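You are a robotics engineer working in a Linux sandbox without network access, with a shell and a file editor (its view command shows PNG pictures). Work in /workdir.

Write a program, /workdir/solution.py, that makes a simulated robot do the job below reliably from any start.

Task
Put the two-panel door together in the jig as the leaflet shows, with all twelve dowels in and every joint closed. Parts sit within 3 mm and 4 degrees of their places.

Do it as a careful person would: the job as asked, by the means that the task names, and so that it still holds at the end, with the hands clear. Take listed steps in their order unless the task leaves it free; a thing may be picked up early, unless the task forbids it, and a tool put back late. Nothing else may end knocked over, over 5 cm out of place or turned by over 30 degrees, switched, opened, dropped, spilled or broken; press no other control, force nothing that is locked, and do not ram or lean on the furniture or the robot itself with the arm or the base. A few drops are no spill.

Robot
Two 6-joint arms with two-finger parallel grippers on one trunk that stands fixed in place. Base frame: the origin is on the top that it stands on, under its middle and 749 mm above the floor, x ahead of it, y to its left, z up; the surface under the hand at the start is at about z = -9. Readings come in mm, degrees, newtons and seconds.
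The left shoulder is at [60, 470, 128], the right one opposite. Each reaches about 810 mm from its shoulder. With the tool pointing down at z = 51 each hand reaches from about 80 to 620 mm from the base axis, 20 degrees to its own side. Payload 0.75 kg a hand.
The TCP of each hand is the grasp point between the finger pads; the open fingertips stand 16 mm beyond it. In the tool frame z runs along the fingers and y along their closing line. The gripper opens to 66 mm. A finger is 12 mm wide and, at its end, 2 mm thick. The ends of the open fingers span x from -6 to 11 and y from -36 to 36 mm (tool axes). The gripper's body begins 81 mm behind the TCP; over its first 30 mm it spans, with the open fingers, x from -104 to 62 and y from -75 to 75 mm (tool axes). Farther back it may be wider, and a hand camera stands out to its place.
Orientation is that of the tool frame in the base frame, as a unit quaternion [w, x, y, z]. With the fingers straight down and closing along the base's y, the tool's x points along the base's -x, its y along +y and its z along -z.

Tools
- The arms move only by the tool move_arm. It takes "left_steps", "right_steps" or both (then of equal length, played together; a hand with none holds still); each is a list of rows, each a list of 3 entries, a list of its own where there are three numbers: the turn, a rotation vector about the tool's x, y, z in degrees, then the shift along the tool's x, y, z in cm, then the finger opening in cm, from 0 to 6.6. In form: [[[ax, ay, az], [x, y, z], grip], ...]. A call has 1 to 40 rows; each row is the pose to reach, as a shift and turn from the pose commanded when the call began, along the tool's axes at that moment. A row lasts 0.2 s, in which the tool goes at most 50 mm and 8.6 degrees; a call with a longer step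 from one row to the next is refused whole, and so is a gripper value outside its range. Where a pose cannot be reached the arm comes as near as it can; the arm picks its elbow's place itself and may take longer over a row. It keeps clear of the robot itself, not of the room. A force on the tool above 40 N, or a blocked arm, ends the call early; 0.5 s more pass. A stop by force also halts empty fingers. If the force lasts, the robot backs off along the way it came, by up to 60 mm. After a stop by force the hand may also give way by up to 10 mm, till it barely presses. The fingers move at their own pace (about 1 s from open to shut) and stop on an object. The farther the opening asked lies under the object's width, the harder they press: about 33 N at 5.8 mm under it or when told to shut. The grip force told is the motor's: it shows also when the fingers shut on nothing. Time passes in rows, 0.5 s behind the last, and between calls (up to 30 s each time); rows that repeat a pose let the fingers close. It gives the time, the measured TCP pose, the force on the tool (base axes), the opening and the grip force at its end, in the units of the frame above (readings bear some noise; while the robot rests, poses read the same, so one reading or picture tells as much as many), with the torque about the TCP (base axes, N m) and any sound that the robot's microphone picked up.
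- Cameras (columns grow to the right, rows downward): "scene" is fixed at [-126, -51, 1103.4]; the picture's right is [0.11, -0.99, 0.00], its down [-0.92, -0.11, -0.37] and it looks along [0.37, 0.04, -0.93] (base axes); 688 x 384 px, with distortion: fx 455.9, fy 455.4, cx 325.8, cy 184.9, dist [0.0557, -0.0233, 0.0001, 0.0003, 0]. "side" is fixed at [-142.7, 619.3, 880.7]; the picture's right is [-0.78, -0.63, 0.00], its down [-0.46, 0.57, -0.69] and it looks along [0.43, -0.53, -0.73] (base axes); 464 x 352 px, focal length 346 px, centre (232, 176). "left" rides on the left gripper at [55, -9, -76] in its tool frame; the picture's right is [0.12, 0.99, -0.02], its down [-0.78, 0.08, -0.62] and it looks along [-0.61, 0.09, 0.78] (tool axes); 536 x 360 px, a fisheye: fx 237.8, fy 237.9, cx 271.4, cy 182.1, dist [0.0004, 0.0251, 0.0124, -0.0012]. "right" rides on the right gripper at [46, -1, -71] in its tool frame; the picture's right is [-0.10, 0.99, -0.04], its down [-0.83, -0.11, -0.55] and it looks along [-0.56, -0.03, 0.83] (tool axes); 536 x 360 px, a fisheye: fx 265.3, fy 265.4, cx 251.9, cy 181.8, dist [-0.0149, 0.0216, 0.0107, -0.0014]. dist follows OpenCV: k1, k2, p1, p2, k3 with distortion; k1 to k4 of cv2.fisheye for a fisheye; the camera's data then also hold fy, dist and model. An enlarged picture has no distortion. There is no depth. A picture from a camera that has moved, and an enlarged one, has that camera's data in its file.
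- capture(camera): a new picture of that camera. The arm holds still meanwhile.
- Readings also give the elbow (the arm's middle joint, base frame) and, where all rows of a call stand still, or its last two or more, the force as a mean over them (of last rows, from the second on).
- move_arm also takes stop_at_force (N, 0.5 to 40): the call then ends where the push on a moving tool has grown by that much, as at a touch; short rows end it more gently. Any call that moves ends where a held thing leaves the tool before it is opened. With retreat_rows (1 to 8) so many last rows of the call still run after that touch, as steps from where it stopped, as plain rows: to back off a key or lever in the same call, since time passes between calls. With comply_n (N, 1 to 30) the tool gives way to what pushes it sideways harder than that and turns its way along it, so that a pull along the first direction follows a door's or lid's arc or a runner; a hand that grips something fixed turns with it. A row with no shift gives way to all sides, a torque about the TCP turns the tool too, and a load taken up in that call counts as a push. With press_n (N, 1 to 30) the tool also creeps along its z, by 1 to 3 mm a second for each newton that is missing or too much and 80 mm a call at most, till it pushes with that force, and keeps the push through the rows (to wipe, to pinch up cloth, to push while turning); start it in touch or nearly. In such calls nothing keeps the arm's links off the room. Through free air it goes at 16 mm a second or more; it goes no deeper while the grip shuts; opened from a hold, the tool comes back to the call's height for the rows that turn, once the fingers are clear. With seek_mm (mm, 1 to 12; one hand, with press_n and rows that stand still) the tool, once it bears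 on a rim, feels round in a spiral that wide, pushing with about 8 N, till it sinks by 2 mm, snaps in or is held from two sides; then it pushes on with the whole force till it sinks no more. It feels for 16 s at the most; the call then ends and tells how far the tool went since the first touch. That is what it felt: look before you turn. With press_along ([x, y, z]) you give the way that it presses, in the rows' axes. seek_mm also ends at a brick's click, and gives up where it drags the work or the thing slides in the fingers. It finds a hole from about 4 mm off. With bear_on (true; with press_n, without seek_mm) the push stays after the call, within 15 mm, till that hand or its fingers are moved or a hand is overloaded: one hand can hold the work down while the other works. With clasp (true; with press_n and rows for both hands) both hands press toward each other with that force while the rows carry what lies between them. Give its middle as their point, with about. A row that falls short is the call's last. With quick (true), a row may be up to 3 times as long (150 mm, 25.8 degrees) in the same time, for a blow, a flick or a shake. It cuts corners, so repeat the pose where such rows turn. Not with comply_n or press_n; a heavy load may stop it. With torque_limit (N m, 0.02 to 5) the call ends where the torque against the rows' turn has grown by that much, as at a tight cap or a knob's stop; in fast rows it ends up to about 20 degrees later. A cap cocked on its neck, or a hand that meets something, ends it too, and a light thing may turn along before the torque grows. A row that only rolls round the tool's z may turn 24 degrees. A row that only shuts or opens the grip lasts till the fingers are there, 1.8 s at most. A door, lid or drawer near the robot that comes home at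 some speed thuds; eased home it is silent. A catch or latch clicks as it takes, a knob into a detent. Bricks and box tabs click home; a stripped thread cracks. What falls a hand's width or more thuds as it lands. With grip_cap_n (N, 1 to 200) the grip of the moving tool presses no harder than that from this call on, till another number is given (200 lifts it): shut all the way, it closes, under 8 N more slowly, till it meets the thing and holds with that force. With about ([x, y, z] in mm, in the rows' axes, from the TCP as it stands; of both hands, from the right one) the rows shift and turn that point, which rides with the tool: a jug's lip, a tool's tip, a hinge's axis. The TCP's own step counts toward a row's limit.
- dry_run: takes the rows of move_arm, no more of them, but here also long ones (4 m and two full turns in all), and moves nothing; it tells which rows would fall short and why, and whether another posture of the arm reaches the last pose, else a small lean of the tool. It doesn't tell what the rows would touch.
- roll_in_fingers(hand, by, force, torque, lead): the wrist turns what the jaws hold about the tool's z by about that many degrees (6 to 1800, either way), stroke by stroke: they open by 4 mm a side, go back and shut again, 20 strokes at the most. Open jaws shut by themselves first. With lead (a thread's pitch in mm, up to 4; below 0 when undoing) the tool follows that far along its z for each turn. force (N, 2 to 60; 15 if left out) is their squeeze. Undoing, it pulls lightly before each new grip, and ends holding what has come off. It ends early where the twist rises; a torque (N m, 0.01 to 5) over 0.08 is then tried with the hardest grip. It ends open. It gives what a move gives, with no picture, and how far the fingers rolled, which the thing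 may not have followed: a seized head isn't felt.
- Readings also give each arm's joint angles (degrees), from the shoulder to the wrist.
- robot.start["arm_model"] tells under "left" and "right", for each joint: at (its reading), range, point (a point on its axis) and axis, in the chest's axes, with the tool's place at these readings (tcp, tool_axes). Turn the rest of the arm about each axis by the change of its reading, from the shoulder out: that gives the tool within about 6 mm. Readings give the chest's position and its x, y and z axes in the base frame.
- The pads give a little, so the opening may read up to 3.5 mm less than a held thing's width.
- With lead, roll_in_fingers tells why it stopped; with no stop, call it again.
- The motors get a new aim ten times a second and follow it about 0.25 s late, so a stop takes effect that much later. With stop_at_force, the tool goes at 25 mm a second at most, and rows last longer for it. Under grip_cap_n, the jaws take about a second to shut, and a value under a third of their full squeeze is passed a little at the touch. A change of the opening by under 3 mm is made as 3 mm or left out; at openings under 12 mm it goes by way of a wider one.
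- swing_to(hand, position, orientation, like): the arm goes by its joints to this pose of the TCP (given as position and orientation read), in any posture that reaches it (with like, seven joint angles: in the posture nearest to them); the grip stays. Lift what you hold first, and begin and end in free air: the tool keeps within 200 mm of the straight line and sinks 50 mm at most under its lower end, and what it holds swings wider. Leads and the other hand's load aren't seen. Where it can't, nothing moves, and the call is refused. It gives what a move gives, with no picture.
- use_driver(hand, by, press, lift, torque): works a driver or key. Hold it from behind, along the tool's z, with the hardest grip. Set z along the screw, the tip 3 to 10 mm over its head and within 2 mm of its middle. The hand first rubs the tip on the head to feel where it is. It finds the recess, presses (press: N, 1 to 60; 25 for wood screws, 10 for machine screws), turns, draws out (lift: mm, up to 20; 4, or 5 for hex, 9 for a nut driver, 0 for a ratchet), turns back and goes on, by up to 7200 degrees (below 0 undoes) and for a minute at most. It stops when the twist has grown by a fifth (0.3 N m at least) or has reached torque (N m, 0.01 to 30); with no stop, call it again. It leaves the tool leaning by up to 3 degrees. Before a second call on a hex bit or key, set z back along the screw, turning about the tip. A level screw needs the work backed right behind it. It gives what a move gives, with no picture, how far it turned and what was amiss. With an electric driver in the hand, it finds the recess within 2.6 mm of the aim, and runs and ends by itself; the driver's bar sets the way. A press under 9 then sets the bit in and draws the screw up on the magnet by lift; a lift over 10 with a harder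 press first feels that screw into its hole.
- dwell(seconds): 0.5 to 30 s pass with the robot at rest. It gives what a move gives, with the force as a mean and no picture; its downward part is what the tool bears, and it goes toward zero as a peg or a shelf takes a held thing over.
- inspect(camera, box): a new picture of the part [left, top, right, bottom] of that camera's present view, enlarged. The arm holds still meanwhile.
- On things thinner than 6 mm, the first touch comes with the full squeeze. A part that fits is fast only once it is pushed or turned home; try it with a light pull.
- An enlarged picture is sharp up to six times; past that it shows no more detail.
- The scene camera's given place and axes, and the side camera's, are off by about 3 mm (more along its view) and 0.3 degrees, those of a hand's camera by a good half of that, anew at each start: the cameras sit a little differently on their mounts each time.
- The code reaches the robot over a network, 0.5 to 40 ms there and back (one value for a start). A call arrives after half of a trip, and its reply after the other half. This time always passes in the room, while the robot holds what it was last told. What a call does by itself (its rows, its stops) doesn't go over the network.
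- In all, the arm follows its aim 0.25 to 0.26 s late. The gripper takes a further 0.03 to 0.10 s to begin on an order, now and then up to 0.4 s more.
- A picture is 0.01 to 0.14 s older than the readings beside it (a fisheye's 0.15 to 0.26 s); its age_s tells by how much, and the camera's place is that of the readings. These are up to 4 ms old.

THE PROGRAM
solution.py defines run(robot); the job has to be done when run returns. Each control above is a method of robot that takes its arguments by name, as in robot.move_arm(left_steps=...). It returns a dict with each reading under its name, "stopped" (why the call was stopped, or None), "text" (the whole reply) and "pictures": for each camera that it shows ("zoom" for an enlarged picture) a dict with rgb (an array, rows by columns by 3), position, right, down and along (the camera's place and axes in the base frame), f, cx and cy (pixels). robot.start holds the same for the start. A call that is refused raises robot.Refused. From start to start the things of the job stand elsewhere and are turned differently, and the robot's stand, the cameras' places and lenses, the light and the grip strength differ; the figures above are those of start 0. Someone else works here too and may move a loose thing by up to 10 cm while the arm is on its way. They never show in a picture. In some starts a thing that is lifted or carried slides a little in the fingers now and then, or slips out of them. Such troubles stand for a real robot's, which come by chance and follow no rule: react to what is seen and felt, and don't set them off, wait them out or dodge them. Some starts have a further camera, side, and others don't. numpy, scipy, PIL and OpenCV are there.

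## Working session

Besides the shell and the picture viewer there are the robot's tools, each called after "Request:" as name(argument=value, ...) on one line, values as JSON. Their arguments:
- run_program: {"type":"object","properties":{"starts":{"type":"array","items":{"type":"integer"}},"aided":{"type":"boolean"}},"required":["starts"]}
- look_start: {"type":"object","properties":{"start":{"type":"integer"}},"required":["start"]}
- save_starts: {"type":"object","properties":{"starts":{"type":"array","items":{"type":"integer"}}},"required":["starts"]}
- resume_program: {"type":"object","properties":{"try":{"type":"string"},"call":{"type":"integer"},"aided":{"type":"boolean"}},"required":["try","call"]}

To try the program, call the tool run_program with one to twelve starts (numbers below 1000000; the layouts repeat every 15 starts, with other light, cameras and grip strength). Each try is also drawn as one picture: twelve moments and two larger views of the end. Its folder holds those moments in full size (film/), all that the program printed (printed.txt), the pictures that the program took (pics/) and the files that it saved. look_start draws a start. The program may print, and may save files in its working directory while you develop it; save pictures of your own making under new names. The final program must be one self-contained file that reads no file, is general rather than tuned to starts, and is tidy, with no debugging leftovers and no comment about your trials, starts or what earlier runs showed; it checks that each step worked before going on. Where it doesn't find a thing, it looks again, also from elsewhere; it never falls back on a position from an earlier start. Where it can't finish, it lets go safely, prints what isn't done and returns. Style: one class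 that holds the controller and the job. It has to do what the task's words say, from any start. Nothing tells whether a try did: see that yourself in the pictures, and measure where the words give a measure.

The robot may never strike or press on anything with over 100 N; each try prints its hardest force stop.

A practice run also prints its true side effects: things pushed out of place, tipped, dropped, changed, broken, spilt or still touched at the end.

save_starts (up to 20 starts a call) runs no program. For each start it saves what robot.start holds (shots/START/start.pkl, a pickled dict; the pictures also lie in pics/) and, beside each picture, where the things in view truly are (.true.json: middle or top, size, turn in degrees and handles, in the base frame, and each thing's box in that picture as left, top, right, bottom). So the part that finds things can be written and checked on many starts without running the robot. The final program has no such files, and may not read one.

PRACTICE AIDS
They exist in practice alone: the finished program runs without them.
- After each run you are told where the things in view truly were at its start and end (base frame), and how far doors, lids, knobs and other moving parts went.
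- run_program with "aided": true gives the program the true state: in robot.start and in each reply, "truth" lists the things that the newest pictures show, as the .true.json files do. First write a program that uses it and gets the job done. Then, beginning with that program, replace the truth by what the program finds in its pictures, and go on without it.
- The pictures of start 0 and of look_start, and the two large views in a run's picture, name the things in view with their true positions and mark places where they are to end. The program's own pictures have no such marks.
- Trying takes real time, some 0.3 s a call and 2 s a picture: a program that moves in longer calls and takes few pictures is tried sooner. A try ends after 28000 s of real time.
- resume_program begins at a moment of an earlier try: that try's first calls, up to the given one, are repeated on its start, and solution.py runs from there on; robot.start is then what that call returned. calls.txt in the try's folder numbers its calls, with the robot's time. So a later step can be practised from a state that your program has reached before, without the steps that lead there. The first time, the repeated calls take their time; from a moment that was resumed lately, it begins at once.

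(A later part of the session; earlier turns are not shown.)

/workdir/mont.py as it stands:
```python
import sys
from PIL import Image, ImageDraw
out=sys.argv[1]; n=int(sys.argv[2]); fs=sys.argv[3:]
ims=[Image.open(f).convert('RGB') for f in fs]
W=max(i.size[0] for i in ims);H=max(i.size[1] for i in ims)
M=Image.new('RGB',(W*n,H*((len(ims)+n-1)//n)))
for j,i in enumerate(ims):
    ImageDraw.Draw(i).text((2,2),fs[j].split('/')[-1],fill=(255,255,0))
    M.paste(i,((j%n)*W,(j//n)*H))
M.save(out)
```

```bash
cd /workdir; d=$(ls -d runs/* | tail -1); cat $d/printed.txt | sed 's/, /,/g'; ls $d/pics | head -40
```

```text
/workdir/runs/003_start4 ['.link','solution.py','printed.txt','pics'] 2
start t 0.0 [277.1,-221.5,298.7] [-0.006,-0.001,1.0,-0.009] [48.9,-3.4,0.0,80.4,-0.1,104.2,48.8] [-0.3,0.1,0.1] [-0.03,0.0,0.01] 66.0 None ['scene','right','left','side'] 0.0
t: 2.8
left_position: [201.5,600.7,297.6]
left_orientation: [-0.004,0.0,1.0,-0.002]
left_ft_force: [3.3,0.6,2.9]
left_torque: [0.06,-0.07,0.05]
left_finger_gap: 66.0
left_gripper_force: 0.0
left_joint angles: [-42.6,-29.4,0.0,104.2,-0.2,105.7,-42.7]
left_elbow: [-10.0,406.0,419.1]
right_position: [277.0,-221.6,298.7]
right_orientation: [-0.007,-0.001,1.0,-0.009]
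right_ft_force: [-1.2,-0.7,-1.8]
right_torque: [0.06,-0.03,-0.02]
right_finger_gap: 66.0
right_gripper_force: 0.1
right_joint angles: [48.9,-3.4,0.0,80.4,-0.1,104.3,48.8]
right_elbow: [88.0,-437.9,430.9]
chest position: [0.0,-0.1,128.0]
chest axes: [[1.0,0.0,0.0],[0.0,1.0,0.0],[0.0,0.0,1.0]]
t: 3.7
left_position: [201.5,600.5,297.5]
left_orientation: [-0.004,0.001,1.0,-0.002]
left_ft_force: [3.3,1.3,2.4]
left_torque: [0.1,-0.03,0.1]
left_finger_gap: 66.0
left_gripper_force: 0.1
left_joint angles: [-42.6,-29.4,0.0,104.2,-0.2,105.7,-42.7]
left_elbow: [-10.0,406.0,419.1]
right_position: [277.2,-221.4,357.0]
right_orientation: [-0.007,-0.001,1.0,-0.01]
right_ft_force: [-3.7,-3.1,-4.4]
right_torque: [0.03,-0.02,-0.04]
right_finger_gap: 66.0
right_gripper_force: 0.1
right_joint angles: [48.9,0.9,0.0,63.5,-0.1,117.0,48.8]
right_elbow: [101.9,-421.9,427.0]
right joints allow a turn about the tool's z of: [120.0,-220.0]
chest position: [0.0,-0.1,128.0]
chest axes: [[1.0,0.0,0.0],[0.0,1.0,0.0],[0.0,0.0,1.0]]
up t 3.7 [277.2,-221.4,357.0] [-0.007,-0.001,1.0,-0.01] [48.9,0.9,0.0,63.5,-0.1,117.0,48.8] [-3.7,-3.1,-4.4] [0.03,-0.02,-0.04] 66.0 None [] 1.86
swing t 4.8 [300.6,-101.7,291.5] [-0.008,-0.001,1.0,-0.013] [56.9,21.4,0.0,47.9,0.0,112.4,56.7] [-4.2,-6.8,-5.4] [-0.09,0.04,0.05] 66.0 None [] 2.39
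swing t 6.2 [301.1,-100.5,137.2] [-0.009,0.0,1.0,-0.015] [56.9,18.8,0.0,81.9,-0.1,81.2,56.8] [4.1,5.7,0.2] [-0.05,0.0,0.06] 66.0 None [] 3.07
dwell 0.5 t 7.2 [301.0,-100.5,137.1] [-0.008,0.0,1.0,-0.014] [56.9,18.8,0.0,82.0,-0.1,81.1,56.8] [4.4,5.5,1.0] [-0.08,0.02,0.04] 66.0 None [] 3.79
dwell 1 t 8.8 [301.0,-100.5,137.1] [-0.008,0.0,1.0,-0.014] [56.9,18.8,0.0,82.0,-0.1,81.1,56.8] [4.9,6.0,1.3] [-0.06,0.02,0.05] 66.0 None [] 4.36
dwell 2 t 11.3 [301.0,-100.5,137.1] [-0.008,0.0,1.0,-0.014] [56.9,18.8,0.0,82.0,-0.1,81.1,56.8] [4.8,6.9,1.4] [-0.08,0.03,0.09] 66.0 None [] 5.34
dwell 5 t 16.8 [301.0,-100.5,137.1] [-0.008,0.0,1.0,-0.014] [56.9,18.8,0.0,82.0,-0.1,81.1,56.8] [3.6,6.2,0.5] [-0.06,0.02,0.07] 66.0 None [] 7.68
dwell 10 t 27.3 [301.0,-100.5,137.1] [-0.008,0.0,1.0,-0.014] [56.9,18.8,0.0,82.0,-0.1,81.1,56.8] [4.2,6.6,0.7] [-0.1,0.02,0.04] 66.0 None [] 11.78
dwell 30 t 57.8 [301.0,-100.6,137.1] [-0.008,0.0,1.0,-0.014] [56.9,18.8,0.0,82.0,-0.1,81.1,56.8] [3.6,6.6,0.1] [-0.04,0.02,0.06] 66.0 None [] 23.64
t: 57.8
left_position: [201.4,600.5,297.4]
left_orientation: [-0.004,0.001,1.0,-0.002]
left_ft_force: [2.2,1.4,2.4]
left_mean force: [2.81,1.33,2.42]
left_torque: [0.06,-0.05,0.02]
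left_finger_gap: 66.0
left_gripper_force: 0.1
left_joint angles: [-42.6,-29.4,0.0,104.2,-0.2,105.7,-42.7]
left_elbow: [-9.9,405.1,419.0]
right_position: [301.0,-100.6,137.1]
right_orientation: [-0.008,0.0,1.0,-0.014]
right_ft_force: [3.6,6.6,0.1]
right_mean force: [4.29,6.16,0.73]
right_torque: [-0.04,0.02,0.06]
right_finger_gap: 66.0
right_gripper_force: 0.1
right_joint angles: [56.9,18.8,0.0,82.0,-0.1,81.1,56.8]
right_elbow: [143.1,-342.1,393.0]
chest position: [0.0,-0.1,128.0]
chest axes: [[1.0,0.0,0.0],[0.0,1.0,0.0],[0.0,0.0,1.0]]
{'stopped': None,'text': 'right hand would fall short: row 2 (row 2: joint 5 at its end (1 is at the shoulder); short by 411.0 mm and 0.0 degrees; no clear posture reaches the last pose from here)','right hand would fall short': 'row 2 (row 2: joint 5 at its end (1 is at the shoulder); short by 411.0 mm and 0.0 degrees; no clear posture reaches the last pose from here)','pictures': {}}
ax0 +1 t 58.5 [300.7,-101.1,136.7] [-0.008,0.0,1.0,-0.014] [56.9,18.7,0.0,82.3,-0.1,81.0,56.9] [4.1,5.9,0.3] [-0.07,0.06,0.06] 66.0 None [] 24.29
ax0 +1 t 59.2 [300.3,-101.7,136.2] [-0.009,0.001,1.0,-0.014] [56.9,18.6,0.0,82.5,-0.1,80.9,57.0] [5.1,6.3,0.2] [-0.06,0.03,0.03] 66.0 None [] 24.62
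ax0 +1 t 60.0 [299.2,-102.0,136.9] [-0.008,0.001,1.0,-0.014] [57.0,18.4,0.0,82.6,-0.1,80.8,57.1] [4.0,5.5,0.3] [-0.03,0.01,0.06] 66.0 None [] 24.97
ax0 +1 t 60.7 [297.6,-101.4,136.2] [-0.009,0.001,1.0,-0.015] [57.2,18.3,0.0,82.8,-0.1,80.8,57.3] [4.1,6.1,1.1] [-0.03,0.02,0.07] 66.0 None [] 25.32
ax0 +1 t 61.4 [297.3,-101.5,137.1] [-0.008,0.001,1.0,-0.014] [57.2,18.2,0.0,82.9,-0.1,80.8,57.3] [4.3,5.9,0.8] [-0.03,0.03,0.06] 66.0 None [] 25.67
ax0 +1 t 62.1 [295.8,-101.0,136.6] [-0.008,0.001,1.0,-0.015] [57.4,18.2,0.0,83.0,-0.1,80.7,57.5] [4.7,5.4,0.5] [-0.06,0.02,0.08] 66.0 None [] 25.99
ax0 +1 t 62.8 [295.4,-101.2,136.5] [-0.008,0.001,1.0,-0.015] [57.5,18.1,0.0,83.1,-0.1,80.7,57.6] [6.1,5.8,1.0] [-0.04,0.01,0.05] 66.0 None [] 26.31
ax0 +1 t 63.5 [294.9,-101.7,136.2] [-0.008,0.001,1.0,-0.015] [57.5,18.1,0.0,83.3,-0.1,80.6,57.6] [5.2,6.7,1.0] [-0.05,0.06,0.08] 66.0 None [] 26.89
ax0 +1 t 64.3 [293.5,-100.8,136.2] [-0.008,0.001,1.0,-0.015] [57.7,18.0,0.0,83.4,-0.1,80.5,57.8] [4.6,6.6,0.6] [-0.07,0.05,0.09] 66.0 None [] 27.22
ax0 +1 t 65.0 [292.5,-101.8,136.9] [-0.008,0.002,1.0,-0.014] [57.8,17.7,0.0,83.6,-0.1,80.5,57.9] [3.2,5.4,0.8] [-0.06,0.0,0.08] 66.0 None [] 27.56
ax0 -1 t 65.7 [292.5,-101.8,136.8] [-0.008,0.002,1.0,-0.014] [57.8,17.7,0.0,83.6,-0.1,80.5,57.9] [4.8,6.5,0.9] [-0.1,0.01,0.06] 66.0 None [] 27.88
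ax0 -1 t 66.4 [292.5,-101.8,136.8] [-0.008,0.002,1.0,-0.014] [57.8,17.7,0.0,83.6,-0.1,80.5,57.9] [2.8,4.7,0.9] [-0.08,0.0,0.03] 66.0 None [] 28.24
ax0 -1 t 67.1 [292.5,-101.8,136.8] [-0.008,0.002,1.0,-0.014] [57.8,17.7,0.0,83.6,-0.1,80.5,57.9] [1.0,2.2,-0.2] [0.02,0.0,0.01] 66.0 None [] 28.57
ax0 -1 t 67.8 [292.5,-101.9,136.8] [-0.008,0.002,1.0,-0.015] [57.8,17.7,0.0,83.7,-0.1,80.6,57.9] [-0.2,-0.1,-1.0] [0.06,-0.05,-0.02] 66.0 None [] 28.91
ax0 -1 t 68.6 [292.3,-102.1,136.8] [-0.009,0.001,1.0,-0.015] [57.8,17.7,0.0,83.7,-0.1,80.6,57.9] [-1.2,-3.1,-2.4] [0.04,-0.09,-0.07] 66.0 None [] 29.44
ax0 -1 t 69.3 [292.3,-102.1,136.8] [-0.009,0.001,1.0,-0.015] [57.8,17.7,0.0,83.7,-0.1,80.6,57.8] [-1.6,-1.4,-1.9] [0.08,-0.07,-0.05] 66.0 None [] 29.77
ax0 -1 t 70.0 [292.7,-102.1,137.3] [-0.009,0.0,1.0,-0.015] [57.7,17.7,0.0,83.6,-0.1,80.7,57.7] [-3.0,-3.5,-3.7] [0.05,-0.05,-0.05] 66.0 None [] 30.1
ax0 -1 t 70.7 [294.1,-102.5,138.1] [-0.008,0.0,1.0,-0.015] [57.5,17.7,0.0,83.4,-0.1,80.8,57.5] [-2.9,-3.7,-2.3] [0.03,-0.03,-0.06] 66.0 None [] 30.44
ax0 -1 t 71.4 [294.9,-101.9,139.7] [-0.007,0.0,1.0,-0.012] [57.5,17.7,0.0,83.1,-0.1,80.9,57.4] [-3.7,-4.3,-2.6] [0.04,-0.05,-0.06] 66.0 None [] 30.79
ax0 -1 t 72.2 [296.5,-102.5,139.7] [-0.007,0.0,1.0,-0.012] [57.3,17.7,0.0,83.1,-0.1,80.9,57.3] [-3.8,-4.8,-0.3] [0.06,-0.04,-0.08] 66.0 None [] 31.13
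ax0 -1 t 72.9 [296.9,-102.6,139.9] [-0.007,0.0,1.0,-0.012] [57.2,17.7,0.0,83.1,-0.1,80.9,57.2] [-4.1,-4.5,-2.0] [0.01,-0.04,-0.05] 66.0 None [] 31.47
ax0 -1 t 73.6 [298.5,-102.4,141.4] [-0.006,0.0,1.0,-0.01] [57.0,17.8,0.0,82.7,-0.1,81.0,57.0] [-3.7,-5.2,-1.1] [0.04,-0.06,-0.05] 66.0 None [] 32.08
ax0 -1 t 74.3 [298.8,-102.3,141.7] [-0.006,0.0,1.0,-0.01] [57.0,17.8,0.0,82.5,-0.1,81.1,57.0] [-3.9,-4.4,-1.7] [0.06,-0.06,-0.05] 66.0 None [] 32.44
ax0 -1 t 75.0 [300.3,-102.6,142.1] [-0.006,0.0,1.0,-0.01] [56.9,17.9,0.0,82.4,-0.1,81.1,56.8] [-2.8,-5.3,-1.7] [0.04,-0.06,-0.06] 66.0 None [] 32.79
ax0 -1 t 75.8 [300.3,-102.8,141.4] [-0.006,0.0,1.0,-0.011] [56.8,18.0,0.0,82.4,-0.1,81.1,56.8] [-4.0,-6.2,-2.2] [-0.01,-0.02,-0.03] 66.0 None [] 33.13
ax0 -1 t 76.5 [301.9,-102.3,141.8] [-0.006,0.0,1.0,-0.011] [56.7,18.1,0.0,82.1,-0.1,81.2,56.6] [-3.9,-6.1,-2.0] [0.04,-0.06,-0.06] 66.0 None [] 33.46
ax0 -1 t 77.2 [302.4,-101.8,142.4] [-0.006,0.0,1.0,-0.011] [56.7,18.2,0.0,81.9,-0.1,81.3,56.6] [-5.1,-5.5,-1.6] [0.03,-0.05,-0.02] 66.0 None [] 33.8
ax0 -1 t 77.9 [303.5,-102.1,142.1] [-0.006,0.0,1.0,-0.011] [56.5,18.3,0.0,81.8,-0.1,81.3,56.5] [-4.8,-4.9,-1.7] [0.06,-0.01,-0.03] 66.0 None [] 34.16
ax0 -1 t 78.6 [304.2,-102.1,142.5] [-0.006,0.0,1.0,-0.011] [56.5,18.3,0.0,81.6,-0.1,81.4,56.4] [-3.8,-5.2,-2.1] [0.06,-0.05,-0.04] 66.0 None [] 34.78
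ax0 -1 t 79.3 [305.3,-102.3,142.5] [-0.006,0.0,1.0,-0.011] [56.3,18.4,0.0,81.5,-0.1,81.5,56.3] [-4.6,-5.6,-2.2] [0.02,-0.06,-0.02] 66.0 None [] 35.14
ax0 +1 t 80.0 [305.4,-102.1,142.9] [-0.006,0.0,1.0,-0.011] [56.3,18.5,0.0,81.4,-0.1,81.6,56.3] [-2.5,-3.4,-1.6] [-0.03,-0.01,-0.03] 66.0 None [] 35.5
ax0 +1 t 80.8 [305.4,-102.1,142.9] [-0.006,0.0,1.0,-0.011] [56.3,18.5,0.0,81.4,-0.1,81.6,56.3] [-2.9,-4.4,-0.4] [0.0,-0.01,0.0] 66.0 None [] 35.84
ax0 +1 t 81.5 [305.4,-102.1,142.9] [-0.006,0.0,1.0,-0.011] [56.3,18.5,0.0,81.4,-0.1,81.6,56.3] [0.0,-1.3,0.5] [-0.07,0.04,0.02] 66.0 None [] 36.22
ax0 +1 t 82.2 [305.6,-101.8,142.9] [-0.005,0.0,1.0,-0.01] [56.3,18.5,0.0,81.4,-0.1,81.5,56.3] [1.4,1.6,0.8] [-0.09,0.02,0.04] 66.0 None [] 36.59
ax0 +1 t 82.9 [305.6,-101.8,142.9] [-0.005,0.0,1.0,-0.01] [56.3,18.5,0.0,81.4,-0.1,81.5,56.3] [0.0,0.6,1.7] [-0.11,-0.01,0.03] 66.0 None [] 36.98
ax0 +1 t 83.6 [305.7,-101.6,142.8] [-0.005,0.001,1.0,-0.01] [56.3,18.5,0.0,81.4,-0.1,81.4,56.3] [1.4,2.3,1.8] [-0.08,0.04,0.08] 66.0 None [] 37.59
ax0 +1 t 84.4 [305.0,-101.2,142.3] [-0.005,0.001,1.0,-0.01] [56.4,18.5,0.0,81.5,-0.1,81.3,56.5] [2.3,3.7,1.8] [-0.07,0.03,0.04] 66.0 None [] 37.94
ax0 +1 t 85.1 [304.7,-101.3,141.4] [-0.005,0.001,1.0,-0.01] [56.5,18.5,0.0,81.6,-0.1,81.2,56.5] [2.7,3.7,1.0] [-0.09,0.01,0.05] 66.0 None [] 38.29
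ax0 +1 t 85.8 [303.1,-102.1,139.4] [-0.007,0.001,1.0,-0.012] [56.6,18.5,0.0,82.0,-0.1,81.1,56.7] [1.8,4.6,0.8] [-0.06,0.01,0.08] 66.0 None [] 38.63
ax0 +1 t 86.6 [302.5,-102.0,138.7] [-0.007,0.001,1.0,-0.012] [56.7,18.5,0.0,82.2,-0.1,81.0,56.7] [4.4,4.5,1.2] [-0.07,-0.02,0.08] 66.0 None [] 39.0
ax1 +1 t 87.3 [301.6,-101.7,138.8] [-0.007,0.001,1.0,-0.012] [56.7,18.5,0.0,82.2,-0.1,81.0,56.8] [2.3,2.4,0.8] [0.03,-0.07,0.03] 66.0 None [] 39.34
ax1 +1 t 88.0 [301.3,-101.6,138.8] [-0.007,0.001,1.0,-0.013] [56.8,18.5,0.0,82.2,-0.1,81.1,56.9] [0.6,0.1,-1.0] [0.05,-0.02,0.05] 66.0 None [] 39.67
ax1 +1 t 88.8 [300.4,-101.3,138.5] [-0.008,0.001,1.0,-0.013] [57.0,18.5,0.0,82.2,-0.1,81.2,57.0] [-1.4,-2.2,-1.6] [0.07,-0.02,0.06] 66.0 None [] 40.2
ax1 +1 t 89.5 [300.3,-101.4,138.5] [-0.008,0.001,1.0,-0.014] [57.0,18.5,0.0,82.2,-0.1,81.2,57.0] [-2.6,-4.8,-2.4] [0.05,-0.03,0.06] 66.0 None [] 40.56
ax1 +1 t 90.2 [299.4,-100.3,139.8] [-0.007,0.001,1.0,-0.013] [57.1,18.5,0.0,82.0,-0.1,81.2,57.1] [-1.5,-5.5,-0.9] [0.01,0.0,0.06] 66.0 None [] 40.9
ax1 +1 t 90.9 [300.2,-99.1,141.4] [-0.006,0.001,1.0,-0.01] [57.1,18.5,0.0,81.6,-0.1,81.4,57.1] [-2.7,-4.5,-1.4] [-0.01,-0.03,0.06] 66.0 None [] 41.26
ax1 +1 t 91.6 [300.1,-98.0,141.0] [-0.006,0.001,1.0,-0.011] [57.2,18.7,0.0,81.4,-0.1,81.4,57.3] [-4.0,-5.5,-1.4] [0.04,-0.05,0.07] 66.0 None [] 41.61
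ax1 +1 t 92.4 [300.5,-97.4,141.2] [-0.006,0.001,1.0,-0.01] [57.2,18.8,0.0,81.2,-0.1,81.4,57.3] [-4.1,-5.8,-2.2] [0.06,-0.07,0.09] 66.0 None [] 41.96
ax1 +1 t 93.1 [300.5,-96.1,141.2] [-0.006,0.001,1.0,-0.011] [57.3,19.0,0.0,80.9,-0.1,81.6,57.4] [-3.1,-5.2,-1.4] [0.02,-0.01,0.05] 66.0 None [] 42.33
ax1 +1 t 93.8 [300.7,-95.9,140.9] [-0.006,0.001,1.0,-0.011] [57.3,19.1,0.0,80.8,-0.1,81.6,57.4] [-4.3,-6.0,-2.2] [0.02,-0.03,0.07] 66.0 None [] 42.96
ax1 -1 t 94.5 [300.7,-95.9,140.9] [-0.006,0.001,1.0,-0.011] [57.3,19.1,0.0,80.8,-0.1,81.6,57.4] [-3.8,-6.1,-0.6] [0.02,-0.02,0.03] 66.0 None [] 43.33
ax1 -1 t 95.2 [300.7,-95.9,140.9] [-0.006,0.001,1.0,-0.011] [57.3,19.1,0.0,80.8,-0.1,81.6,57.4] [-2.6,-4.6,-1.3] [-0.01,0.04,0.03] 66.0 None [] 43.68
ax1 -1 t 96.0 [300.6,-95.9,140.9] [-0.006,0.001,1.0,-0.011] [57.3,19.1,0.0,80.8,-0.1,81.6,57.4] [-0.7,-1.7,-0.6] [-0.07,0.02,0.02] 66.0 None [] 44.04
ax1 -1 t 96.7 [300.8,-95.7,140.9] [-0.006,0.001,1.0,-0.011] [57.3,19.1,0.0,80.8,-0.1,81.5,57.4] [1.3,1.0,0.2] [-0.06,0.05,0.03] 66.0 None [] 44.39
ax1 -1 t 97.4 [300.6,-95.4,140.7] [-0.005,0.001,1.0,-0.011] [57.3,19.1,0.0,80.8,-0.1,81.5,57.4] [2.2,3.6,2.4] [-0.08,-0.02,0.03] 66.0 None [] 44.76
ax1 -1 t 98.1 [300.4,-96.1,139.8] [-0.006,0.001,1.0,-0.011] [57.3,19.1,0.0,81.0,-0.1,81.4,57.4] [2.8,4.9,0.9] [-0.07,0.04,-0.03] 66.0 None [] 45.09
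ax1 -1 t 98.8 [300.0,-96.5,138.6] [-0.007,0.001,1.0,-0.012] [57.3,19.1,0.0,81.2,-0.1,81.3,57.4] [2.8,4.7,0.9] [-0.09,0.04,-0.01] 66.0 None [] 45.7
ax1 -1 t 99.5 [299.6,-97.3,137.4] [-0.008,0.001,1.0,-0.013] [57.3,19.1,0.0,81.5,-0.1,81.2,57.4] [3.5,7.3,0.1] [-0.1,-0.01,-0.03] 66.0 None [] 46.06
ax1 -1 t 100.2 [299.3,-97.6,136.9] [-0.008,0.001,1.0,-0.014] [57.3,19.1,0.0,81.6,-0.1,81.2,57.4] [3.9,6.3,-0.1] [-0.07,0.03,-0.06] 66.0 None [] 46.4
ax1 -1 t 101.0 [298.2,-99.0,136.8] [-0.008,0.0,1.0,-0.014] [57.3,18.8,0.0,82.1,-0.1,81.0,57.3] [3.0,7.2,0.9] [-0.05,0.01,-0.03] 66.0 None [] 46.75
ax1 -1 t 101.7 [298.1,-99.7,136.2] [-0.008,0.0,1.0,-0.014] [57.3,18.6,0.0,82.4,-0.1,80.9,57.3] [3.8,6.5,0.9] [-0.07,0.01,-0.04] 66.0 None [] 47.11
ax1 -1 t 102.4 [298.5,-101.0,136.9] [-0.008,0.0,1.0,-0.014] [57.2,18.4,0.0,82.6,-0.1,80.9,57.1] [4.1,6.6,0.3] [-0.05,-0.03,-0.06] 66.0 None [] 47.48
ax1 -1 t 103.1 [297.9,-101.6,136.7] [-0.009,0.0,1.0,-0.014] [57.2,18.3,0.0,82.8,-0.1,80.8,57.1] [2.6,6.8,1.3] [-0.05,0.01,-0.03] 66.0 None [] 47.82
ax1 -1 t 103.8 [298.2,-102.7,136.5] [-0.009,0.0,1.0,-0.014] [57.0,18.2,0.0,83.1,-0.1,80.7,57.0] [4.8,6.0,0.7] [-0.06,0.01,-0.02] 66.0 None [] 48.18
ax1 -1 t 104.6 [298.5,-104.0,136.4] [-0.009,0.0,1.0,-0.014] [56.9,18.0,0.0,83.3,-0.1,80.6,56.9] [4.3,6.2,0.8] [-0.04,0.03,-0.05] 66.0 None [] 48.79
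ax1 -1 t 105.3 [298.2,-104.5,136.1] [-0.009,0.0,1.0,-0.014] [56.9,17.9,0.0,83.5,-0.1,80.5,56.9] [3.5,6.6,1.2] [-0.06,0.03,-0.03] 66.0 None [] 49.14
ax1 -1 t 106.0 [298.3,-105.9,136.1] [-0.009,0.0,1.0,-0.015] [56.9,17.7,0.0,83.8,-0.1,80.4,56.8] [3.6,6.8,0.2] [-0.1,0.01,-0.04] 66.0 None [] 49.51
ax1 -1 t 106.7 [297.9,-106.7,137.0] [-0.009,0.0,1.0,-0.014] [56.8,17.4,0.0,84.1,-0.1,80.4,56.7] [3.6,5.8,0.6] [-0.08,-0.02,-0.06] 66.0 None [] 49.88
ax1 -1 t 107.4 [298.3,-107.6,136.6] [-0.009,0.0,1.0,-0.015] [56.7,17.4,0.0,84.2,-0.1,80.4,56.7] [3.3,6.8,1.5] [-0.08,0.0,-0.05] 66.0 None [] 50.19
ax1 -1 t 108.2 [298.3,-109.0,136.5] [-0.009,0.0,1.0,-0.015] [56.6,17.2,0.0,84.5,-0.1,80.3,56.6] [3.3,6.3,1.5] [-0.05,0.04,-0.06] 66.0 None [] 50.56
ax1 +1 t 108.9 [298.3,-109.0,136.5] [-0.009,0.0,1.0,-0.015] [56.6,17.2,0.0,84.5,-0.1,80.3,56.6] [2.0,3.4,0.3] [-0.02,-0.02,-0.02] 66.0 None [] 50.91
ax1 +1 t 109.6 [298.3,-109.0,136.5] [-0.009,0.0,1.0,-0.015] [56.6,17.2,0.0,84.5,-0.1,80.3,56.6] [2.4,3.1,-1.5] [-0.01,0.0,-0.02] 66.0 None [] 51.27
ax1 +1 t 110.3 [298.3,-109.0,136.5] [-0.009,0.0,1.0,-0.015] [56.6,17.2,0.0,84.5,-0.1,80.3,56.6] [-0.8,0.3,-1.5] [0.04,-0.06,-0.01] 66.0 None [] 51.85
ax1 +1 t 111.0 [298.2,-109.2,136.5] [-0.009,0.0,1.0,-0.015] [56.6,17.2,0.0,84.5,-0.1,80.3,56.5] [-0.4,-3.0,-1.4] [0.06,-0.08,0.03] 66.0 None [] 52.2
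ax1 +1 t 111.7 [298.5,-109.2,137.2] [-0.009,0.0,1.0,-0.015] [56.6,17.2,0.0,84.4,-0.1,80.4,56.5] [-1.9,-3.5,-2.4] [0.05,-0.05,0.02] 66.0 None [] 52.6
ax1 +1 t 112.5 [299.1,-107.9,139.5] [-0.008,0.0,1.0,-0.013] [56.6,17.2,0.0,83.9,-0.1,80.6,56.5] [-2.1,-3.5,-1.9] [0.05,-0.04,0.05] 66.0 None [] 52.98
ax1 +1 t 113.2 [299.2,-107.6,139.9] [-0.007,0.0,1.0,-0.012] [56.6,17.2,0.0,83.9,-0.1,80.6,56.6] [-2.0,-5.4,-1.5] [0.08,-0.03,0.07] 66.0 None [] 53.33
ax1 +1 t 113.9 [299.8,-106.9,141.3] [-0.006,0.0,1.0,-0.011] [56.6,17.2,0.0,83.5,-0.1,80.7,56.6] [-3.9,-5.7,-1.7] [0.07,-0.04,0.08] 66.0 None [] 53.67
ax1 +1 t 114.6 [299.9,-106.4,141.2] [-0.006,0.001,1.0,-0.011] [56.6,17.3,0.0,83.4,-0.1,80.8,56.7] [-3.1,-4.9,-1.5] [0.0,0.04,0.03] 66.0 None [] 54.01
ax1 +1 t 115.3 [299.4,-105.2,140.9] [-0.006,0.001,1.0,-0.011] [56.8,17.4,0.0,83.3,-0.1,80.8,56.8] [-4.1,-5.5,-0.5] [0.02,-0.03,0.08] 66.0 None [] 54.36
ax2 +1 t 116.0 [299.5,-104.9,141.2] [-0.006,0.001,1.0,-0.011] [56.8,17.5,0.0,83.2,-0.1,80.8,56.8] [-2.8,-3.0,-0.7] [-0.01,-0.03,0.07] 66.0 None [] 54.7
ax2 +1 t 116.8 [299.6,-104.5,141.1] [-0.005,0.001,1.0,-0.011] [56.8,17.5,0.0,83.2,-0.1,80.7,56.9] [-1.9,-4.3,-1.0] [-0.08,0.03,0.05] 66.0 None [] 55.3
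ax2 +1 t 117.5 [299.8,-104.2,140.4] [-0.005,0.001,1.0,-0.01] [56.8,17.5,0.0,83.2,-0.1,80.6,56.9] [-1.6,-3.0,-0.3] [-0.07,0.03,0.05] 66.0 None [] 55.63
ax2 +1 t 118.2 [300.1,-103.7,140.4] [-0.004,0.001,1.0,-0.009] [56.8,17.5,0.0,83.2,-0.1,80.4,56.9] [-0.5,-1.0,0.9] [-0.09,0.02,0.06] 66.0 None [] 55.96
ax2 +1 t 118.9 [300.2,-103.2,140.0] [-0.004,0.001,1.0,-0.008] [56.8,17.6,0.0,83.2,-0.1,80.3,56.9] [-0.9,-1.7,0.1] [-0.09,0.05,0.0] 66.0 None [] 56.31
ax2 +1 t 119.6 [301.1,-102.2,139.9] [-0.003,0.001,1.0,-0.006] [56.8,17.6,0.0,83.2,-0.1,79.9,56.9] [0.1,0.2,2.0] [-0.07,0.05,0.03] 66.0 None [] 56.65
ax2 +1 t 120.4 [301.2,-101.9,139.0] [-0.003,0.001,1.0,-0.005] [56.8,17.7,0.0,83.3,-0.1,79.7,56.9] [0.3,0.2,2.6] [-0.05,0.05,0.09] 66.0 None [] 56.99
ax2 +1 t 121.1 [301.2,-101.7,138.3] [-0.003,0.001,1.0,-0.005] [56.8,17.8,0.0,83.3,-0.1,79.6,56.9] [0.5,0.1,2.2] [-0.07,0.0,0.02] 66.0 None [] 57.31
ax2 +1 t 121.8 [301.5,-101.2,137.8] [-0.002,0.001,1.0,-0.004] [56.8,17.8,0.0,83.3,-0.1,79.5,56.9] [1.4,1.0,2.3] [-0.05,0.03,0.04] 66.0 None [] 57.64
ax2 +1 t 122.5 [301.3,-101.9,136.2] [-0.003,0.001,1.0,-0.005] [56.8,17.8,0.0,83.6,-0.1,79.3,56.9] [0.8,1.5,2.5] [-0.05,0.02,0.05] 66.0 None [] 58.08
ax2 -1 t 123.2 [301.3,-102.0,136.0] [-0.003,0.001,1.0,-0.005] [56.8,17.8,0.0,83.6,-0.1,79.3,56.9] [-0.2,-1.9,0.4] [0.08,-0.05,0.05] 66.0 None [] 58.65
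ax2 -1 t 123.9 [301.0,-102.2,136.0] [-0.003,0.001,1.0,-0.007] [56.8,17.8,0.0,83.6,-0.1,79.4,56.9] [-1.5,-1.3,0.3] [0.04,-0.05,0.08] 66.0 None [] 59.01
ax2 -1 t 124.7 [300.4,-102.8,136.3] [-0.004,0.001,1.0,-0.008] [56.8,17.8,0.0,83.6,-0.1,79.7,56.9] [-2.2,-3.8,-0.2] [0.04,-0.07,0.05] 66.0 None [] 59.34
ax2 -1 t 125.4 [299.9,-103.3,136.3] [-0.005,0.001,1.0,-0.01] [56.8,17.8,0.0,83.6,-0.1,79.9,56.9] [-2.4,-4.6,-0.6] [0.03,-0.02,0.08] 66.0 None [] 59.69
ax2 -1 t 126.1 [299.5,-103.6,136.1] [-0.006,0.001,1.0,-0.01] [56.8,17.8,0.0,83.6,-0.1,80.0,56.9] [-2.0,-3.8,-1.1] [0.04,-0.05,0.03] 66.0 None [] 60.04
ax2 -1 t 126.8 [299.3,-104.0,136.5] [-0.007,0.001,1.0,-0.012] [56.8,17.8,0.0,83.5,-0.1,80.2,56.9] [-3.2,-5.5,-1.9] [0.03,-0.06,0.04] 66.0 None [] 60.37
ax2 -1 t 127.5 [299.6,-103.6,138.2] [-0.007,0.001,1.0,-0.011] [56.8,17.8,0.0,83.2,-0.1,80.5,56.9] [-3.2,-5.2,-1.8] [0.05,-0.03,0.02] 66.0 None [] 60.71
ax2 -1 t 128.2 [299.5,-103.9,138.2] [-0.007,0.001,1.0,-0.012] [56.8,17.8,0.0,83.2,-0.1,80.6,56.9] [-3.1,-3.8,-1.0] [0.08,-0.05,0.05] 66.0 None [] 61.05
ax2 -1 t 129.0 [299.2,-104.3,138.5] [-0.008,0.001,1.0,-0.013] [56.8,17.8,0.0,83.2,-0.1,80.7,56.9] [-2.9,-3.9,-2.0] [0.06,-0.1,-0.01] 66.0 None [] 61.4
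ax2 -1 t 129.7 [299.0,-104.6,138.5] [-0.008,0.001,1.0,-0.014] [56.8,17.8,0.0,83.2,-0.1,80.8,56.9] [-1.7,-4.5,-2.5] [0.08,-0.05,0.02] 66.0 None [] 61.97
ax2 -1 t 130.4 [299.4,-104.2,139.9] [-0.008,0.001,1.0,-0.013] [56.8,17.8,0.0,82.9,-0.1,81.1,56.9] [-1.6,-3.9,-2.7] [0.03,-0.03,0.04] 66.0 None [] 62.31
ax2 -1 t 131.1 [299.3,-104.4,139.9] [-0.008,0.001,1.0,-0.014] [56.8,17.8,0.0,82.9,-0.1,81.1,56.9] [-2.0,-3.8,-1.4] [0.07,-0.06,0.04] 66.0 None [] 62.64
ax2 -1 t 131.8 [299.1,-104.6,140.2] [-0.009,0.001,1.0,-0.015] [56.8,17.8,0.0,82.8,-0.1,81.3,56.9] [-1.2,-3.5,-2.2] [0.06,-0.03,0.05] 66.0 None [] 62.96
ax2 -1 t 132.6 [299.4,-104.2,142.1] [-0.008,0.001,1.0,-0.014] [56.8,17.8,0.0,82.4,-0.1,81.6,56.9] [-2.6,-4.3,-1.4] [0.03,-0.09,0.01] 66.0 None [] 63.29
ax2 -1 t 133.3 [299.2,-104.5,142.4] [-0.009,0.001,1.0,-0.015] [56.8,17.8,0.0,82.4,-0.1,81.8,56.9] [-1.7,-3.8,-1.9] [0.05,-0.02,0.02] 66.0 None [] 63.63
ax2 -1 t 134.0 [299.5,-103.9,143.7] [-0.008,0.001,1.0,-0.014] [56.8,17.8,0.0,82.2,-0.1,81.9,56.9] [-2.7,-4.2,-2.8] [0.05,-0.07,0.02] 66.0 None [] 63.97
ax2 -1 t 134.7 [299.3,-104.2,144.0] [-0.009,0.001,1.0,-0.015] [56.8,17.8,0.0,82.1,-0.1,82.0,56.9] [-2.1,-3.8,-2.9] [0.07,-0.06,0.02] 66.0 None [] 64.32
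ax2 -1 t 135.4 [299.1,-104.6,144.6] [-0.009,0.001,1.0,-0.016] [56.8,17.8,0.0,82.0,-0.1,82.2,56.9] [-1.3,-3.8,-1.5] [0.04,-0.09,0.07] 66.0 None [] 64.67
ax2 -1 t 136.2 [299.7,-103.7,145.9] [-0.009,0.001,1.0,-0.015] [56.8,17.8,0.0,81.7,-0.1,82.4,56.9] [-1.3,-3.3,-1.7] [0.06,-0.03,0.02] 66.0 None [] 65.02
ax2 -1 t 136.9 [299.8,-104.0,147.2] [-0.009,0.001,1.0,-0.015] [56.8,17.8,0.0,81.5,-0.1,82.7,56.9] [-2.2,-3.3,-2.9] [0.02,-0.05,0.05] 66.0 None [] 65.6
ax2 +1 t 137.6 [299.8,-104.0,147.2] [-0.009,0.001,1.0,-0.015] [56.8,17.8,0.0,81.5,-0.1,82.7,56.9] [-1.5,-2.3,-1.7] [-0.08,0.02,0.04] 66.0 None [] 65.94
ax2 +1 t 138.3 [300.4,-102.6,147.0] [-0.007,0.001,1.0,-0.012] [56.8,17.8,0.0,81.5,-0.1,82.3,56.9] [1.8,1.1,0.3] [-0.05,0.04,0.02] 66.0 None [] 66.27
ax2 +1 t 139.0 [300.7,-102.1,147.0] [-0.006,0.001,1.0,-0.011] [56.8,17.8,0.0,81.5,-0.1,82.1,56.9] [2.1,1.9,0.8] [-0.05,0.0,0.01] 66.0 None [] 66.59
ax2 +1 t 139.7 [300.7,-102.1,147.0] [-0.006,0.001,1.0,-0.011] [56.8,17.8,0.0,81.5,-0.1,82.1,56.9] [0.3,1.8,0.5] [-0.07,0.05,0.03] 66.0 None [] 66.92
ax2 +1 t 140.5 [300.8,-101.9,147.1] [-0.005,0.001,1.0,-0.01] [56.8,17.8,0.0,81.5,-0.1,82.0,56.9] [1.1,1.8,1.4] [-0.06,0.0,0.01] 66.0 None [] 67.25
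ax2 +1 t 141.2 [301.1,-101.4,146.8] [-0.004,0.001,1.0,-0.009] [56.8,17.8,0.0,81.6,-0.1,81.8,56.9] [2.5,2.8,1.6] [-0.06,0.03,0.0] 66.0 None [] 67.58
ax2 +1 t 141.9 [301.2,-101.6,145.3] [-0.004,0.001,1.0,-0.009] [56.8,17.8,0.0,81.8,-0.1,81.5,56.9] [2.1,2.8,1.7] [-0.05,0.05,0.06] 66.0 None [] 67.9
ax2 +1 t 142.6 [300.9,-101.4,144.6] [-0.005,0.001,1.0,-0.009] [56.8,17.8,0.0,82.0,-0.1,81.4,56.9] [2.6,3.5,1.7] [-0.06,0.04,0.02] 66.0 None [] 68.24
ax2 +1 t 143.3 [301.3,-100.9,144.3] [-0.004,0.001,1.0,-0.008] [56.8,17.8,0.0,82.0,-0.1,81.1,56.9] [1.5,2.8,2.7] [-0.07,0.02,0.02] 66.0 None [] 68.65
ax2 +1 t 144.1 [301.3,-100.9,144.3] [-0.004,0.001,1.0,-0.008] [56.8,17.8,0.0,82.0,-0.1,81.1,56.9] [2.2,2.5,1.9] [-0.04,0.07,0.04] 66.0 None [] 69.18
taken ['stopped','text','taken','pictures']
69.75223851203918
grip t 145.6 [300.8,-101.9,142.5] [-0.004,0.002,1.0,-0.009] [56.8,17.8,0.0,82.4,-0.1,80.9,57.0] [1.6,2.2,2.0] [-0.03,0.04,0.05] 6.8 None [] 70.41
70.9579803943634
2.47 times; it has an f,cx and cy of its own {'position': array([246.9,-98.2,217.7]),'right': array([-0.0302, 0.998 ,-0.0563]),'down': array([0.7925,0.0582,0.6071]),'along': array([ 0.6092,-0.0264,-0.7926]),'f': 659.1,'cx': 255.1,'cy': 300.4,'age_s': 0.195,'rgb': (536,536,3)}
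1.11 times; it has an f,cx and cy of its own {'position': array([246.9,-98.2,217.7]),'right': array([-0.0302, 0.998 ,-0.0563]),'down': array([0.7925,0.0582,0.6071]),'along': array([ 0.6092,-0.0264,-0.7926]),'f': 296.6,'cx': 635.8,'cy': 635.8,'age_s': 0.182,'rgb': (536,536,3)}
0.47 times; it has an f,cx and cy of its own {'position': array([246.9,-98.2,217.7]),'right': array([-0.0302, 0.998 ,-0.0563]),'down': array([0.7925,0.0582,0.6071]),'along': array([ 0.6092,-0.0264,-0.7926]),'f': 125.0,'cx': 267.8,'cy': 267.8,'age_s': 0.192,'rgb': (536,536,3)}
3.71 times; it has an f,cx and cy of its own {'position': array([246.9,-98.2,217.7]),'right': array([-0.0302, 0.998 ,-0.0563]),'down': array([0.7925,0.0582,0.6071]),'along': array([ 0.6092,-0.0264,-0.7926]),'f': 991.4,'cx': 289.9,'cy': 314.3,'age_s': 0.178,'rgb': (536,536,3)}
73.15319728851318
000_left.json
000_left.png
000_right.json
000_right.png
000_scene.json
000_scene.png
000_side.json
000_side.png
152_right.json
152_right.png
154_right.json
154_right.png
155_zoom.json
155_zoom.png
156_zoom.json
156_zoom.png
157_zoom.json
157_zoom.png
158_zoom.json
158_zoom.png
```

```bash
cd /workdir; python3 mont.py /tmp/a.png 3 runs/003_start4/pics/15*.png
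```

```text
(no output)
```

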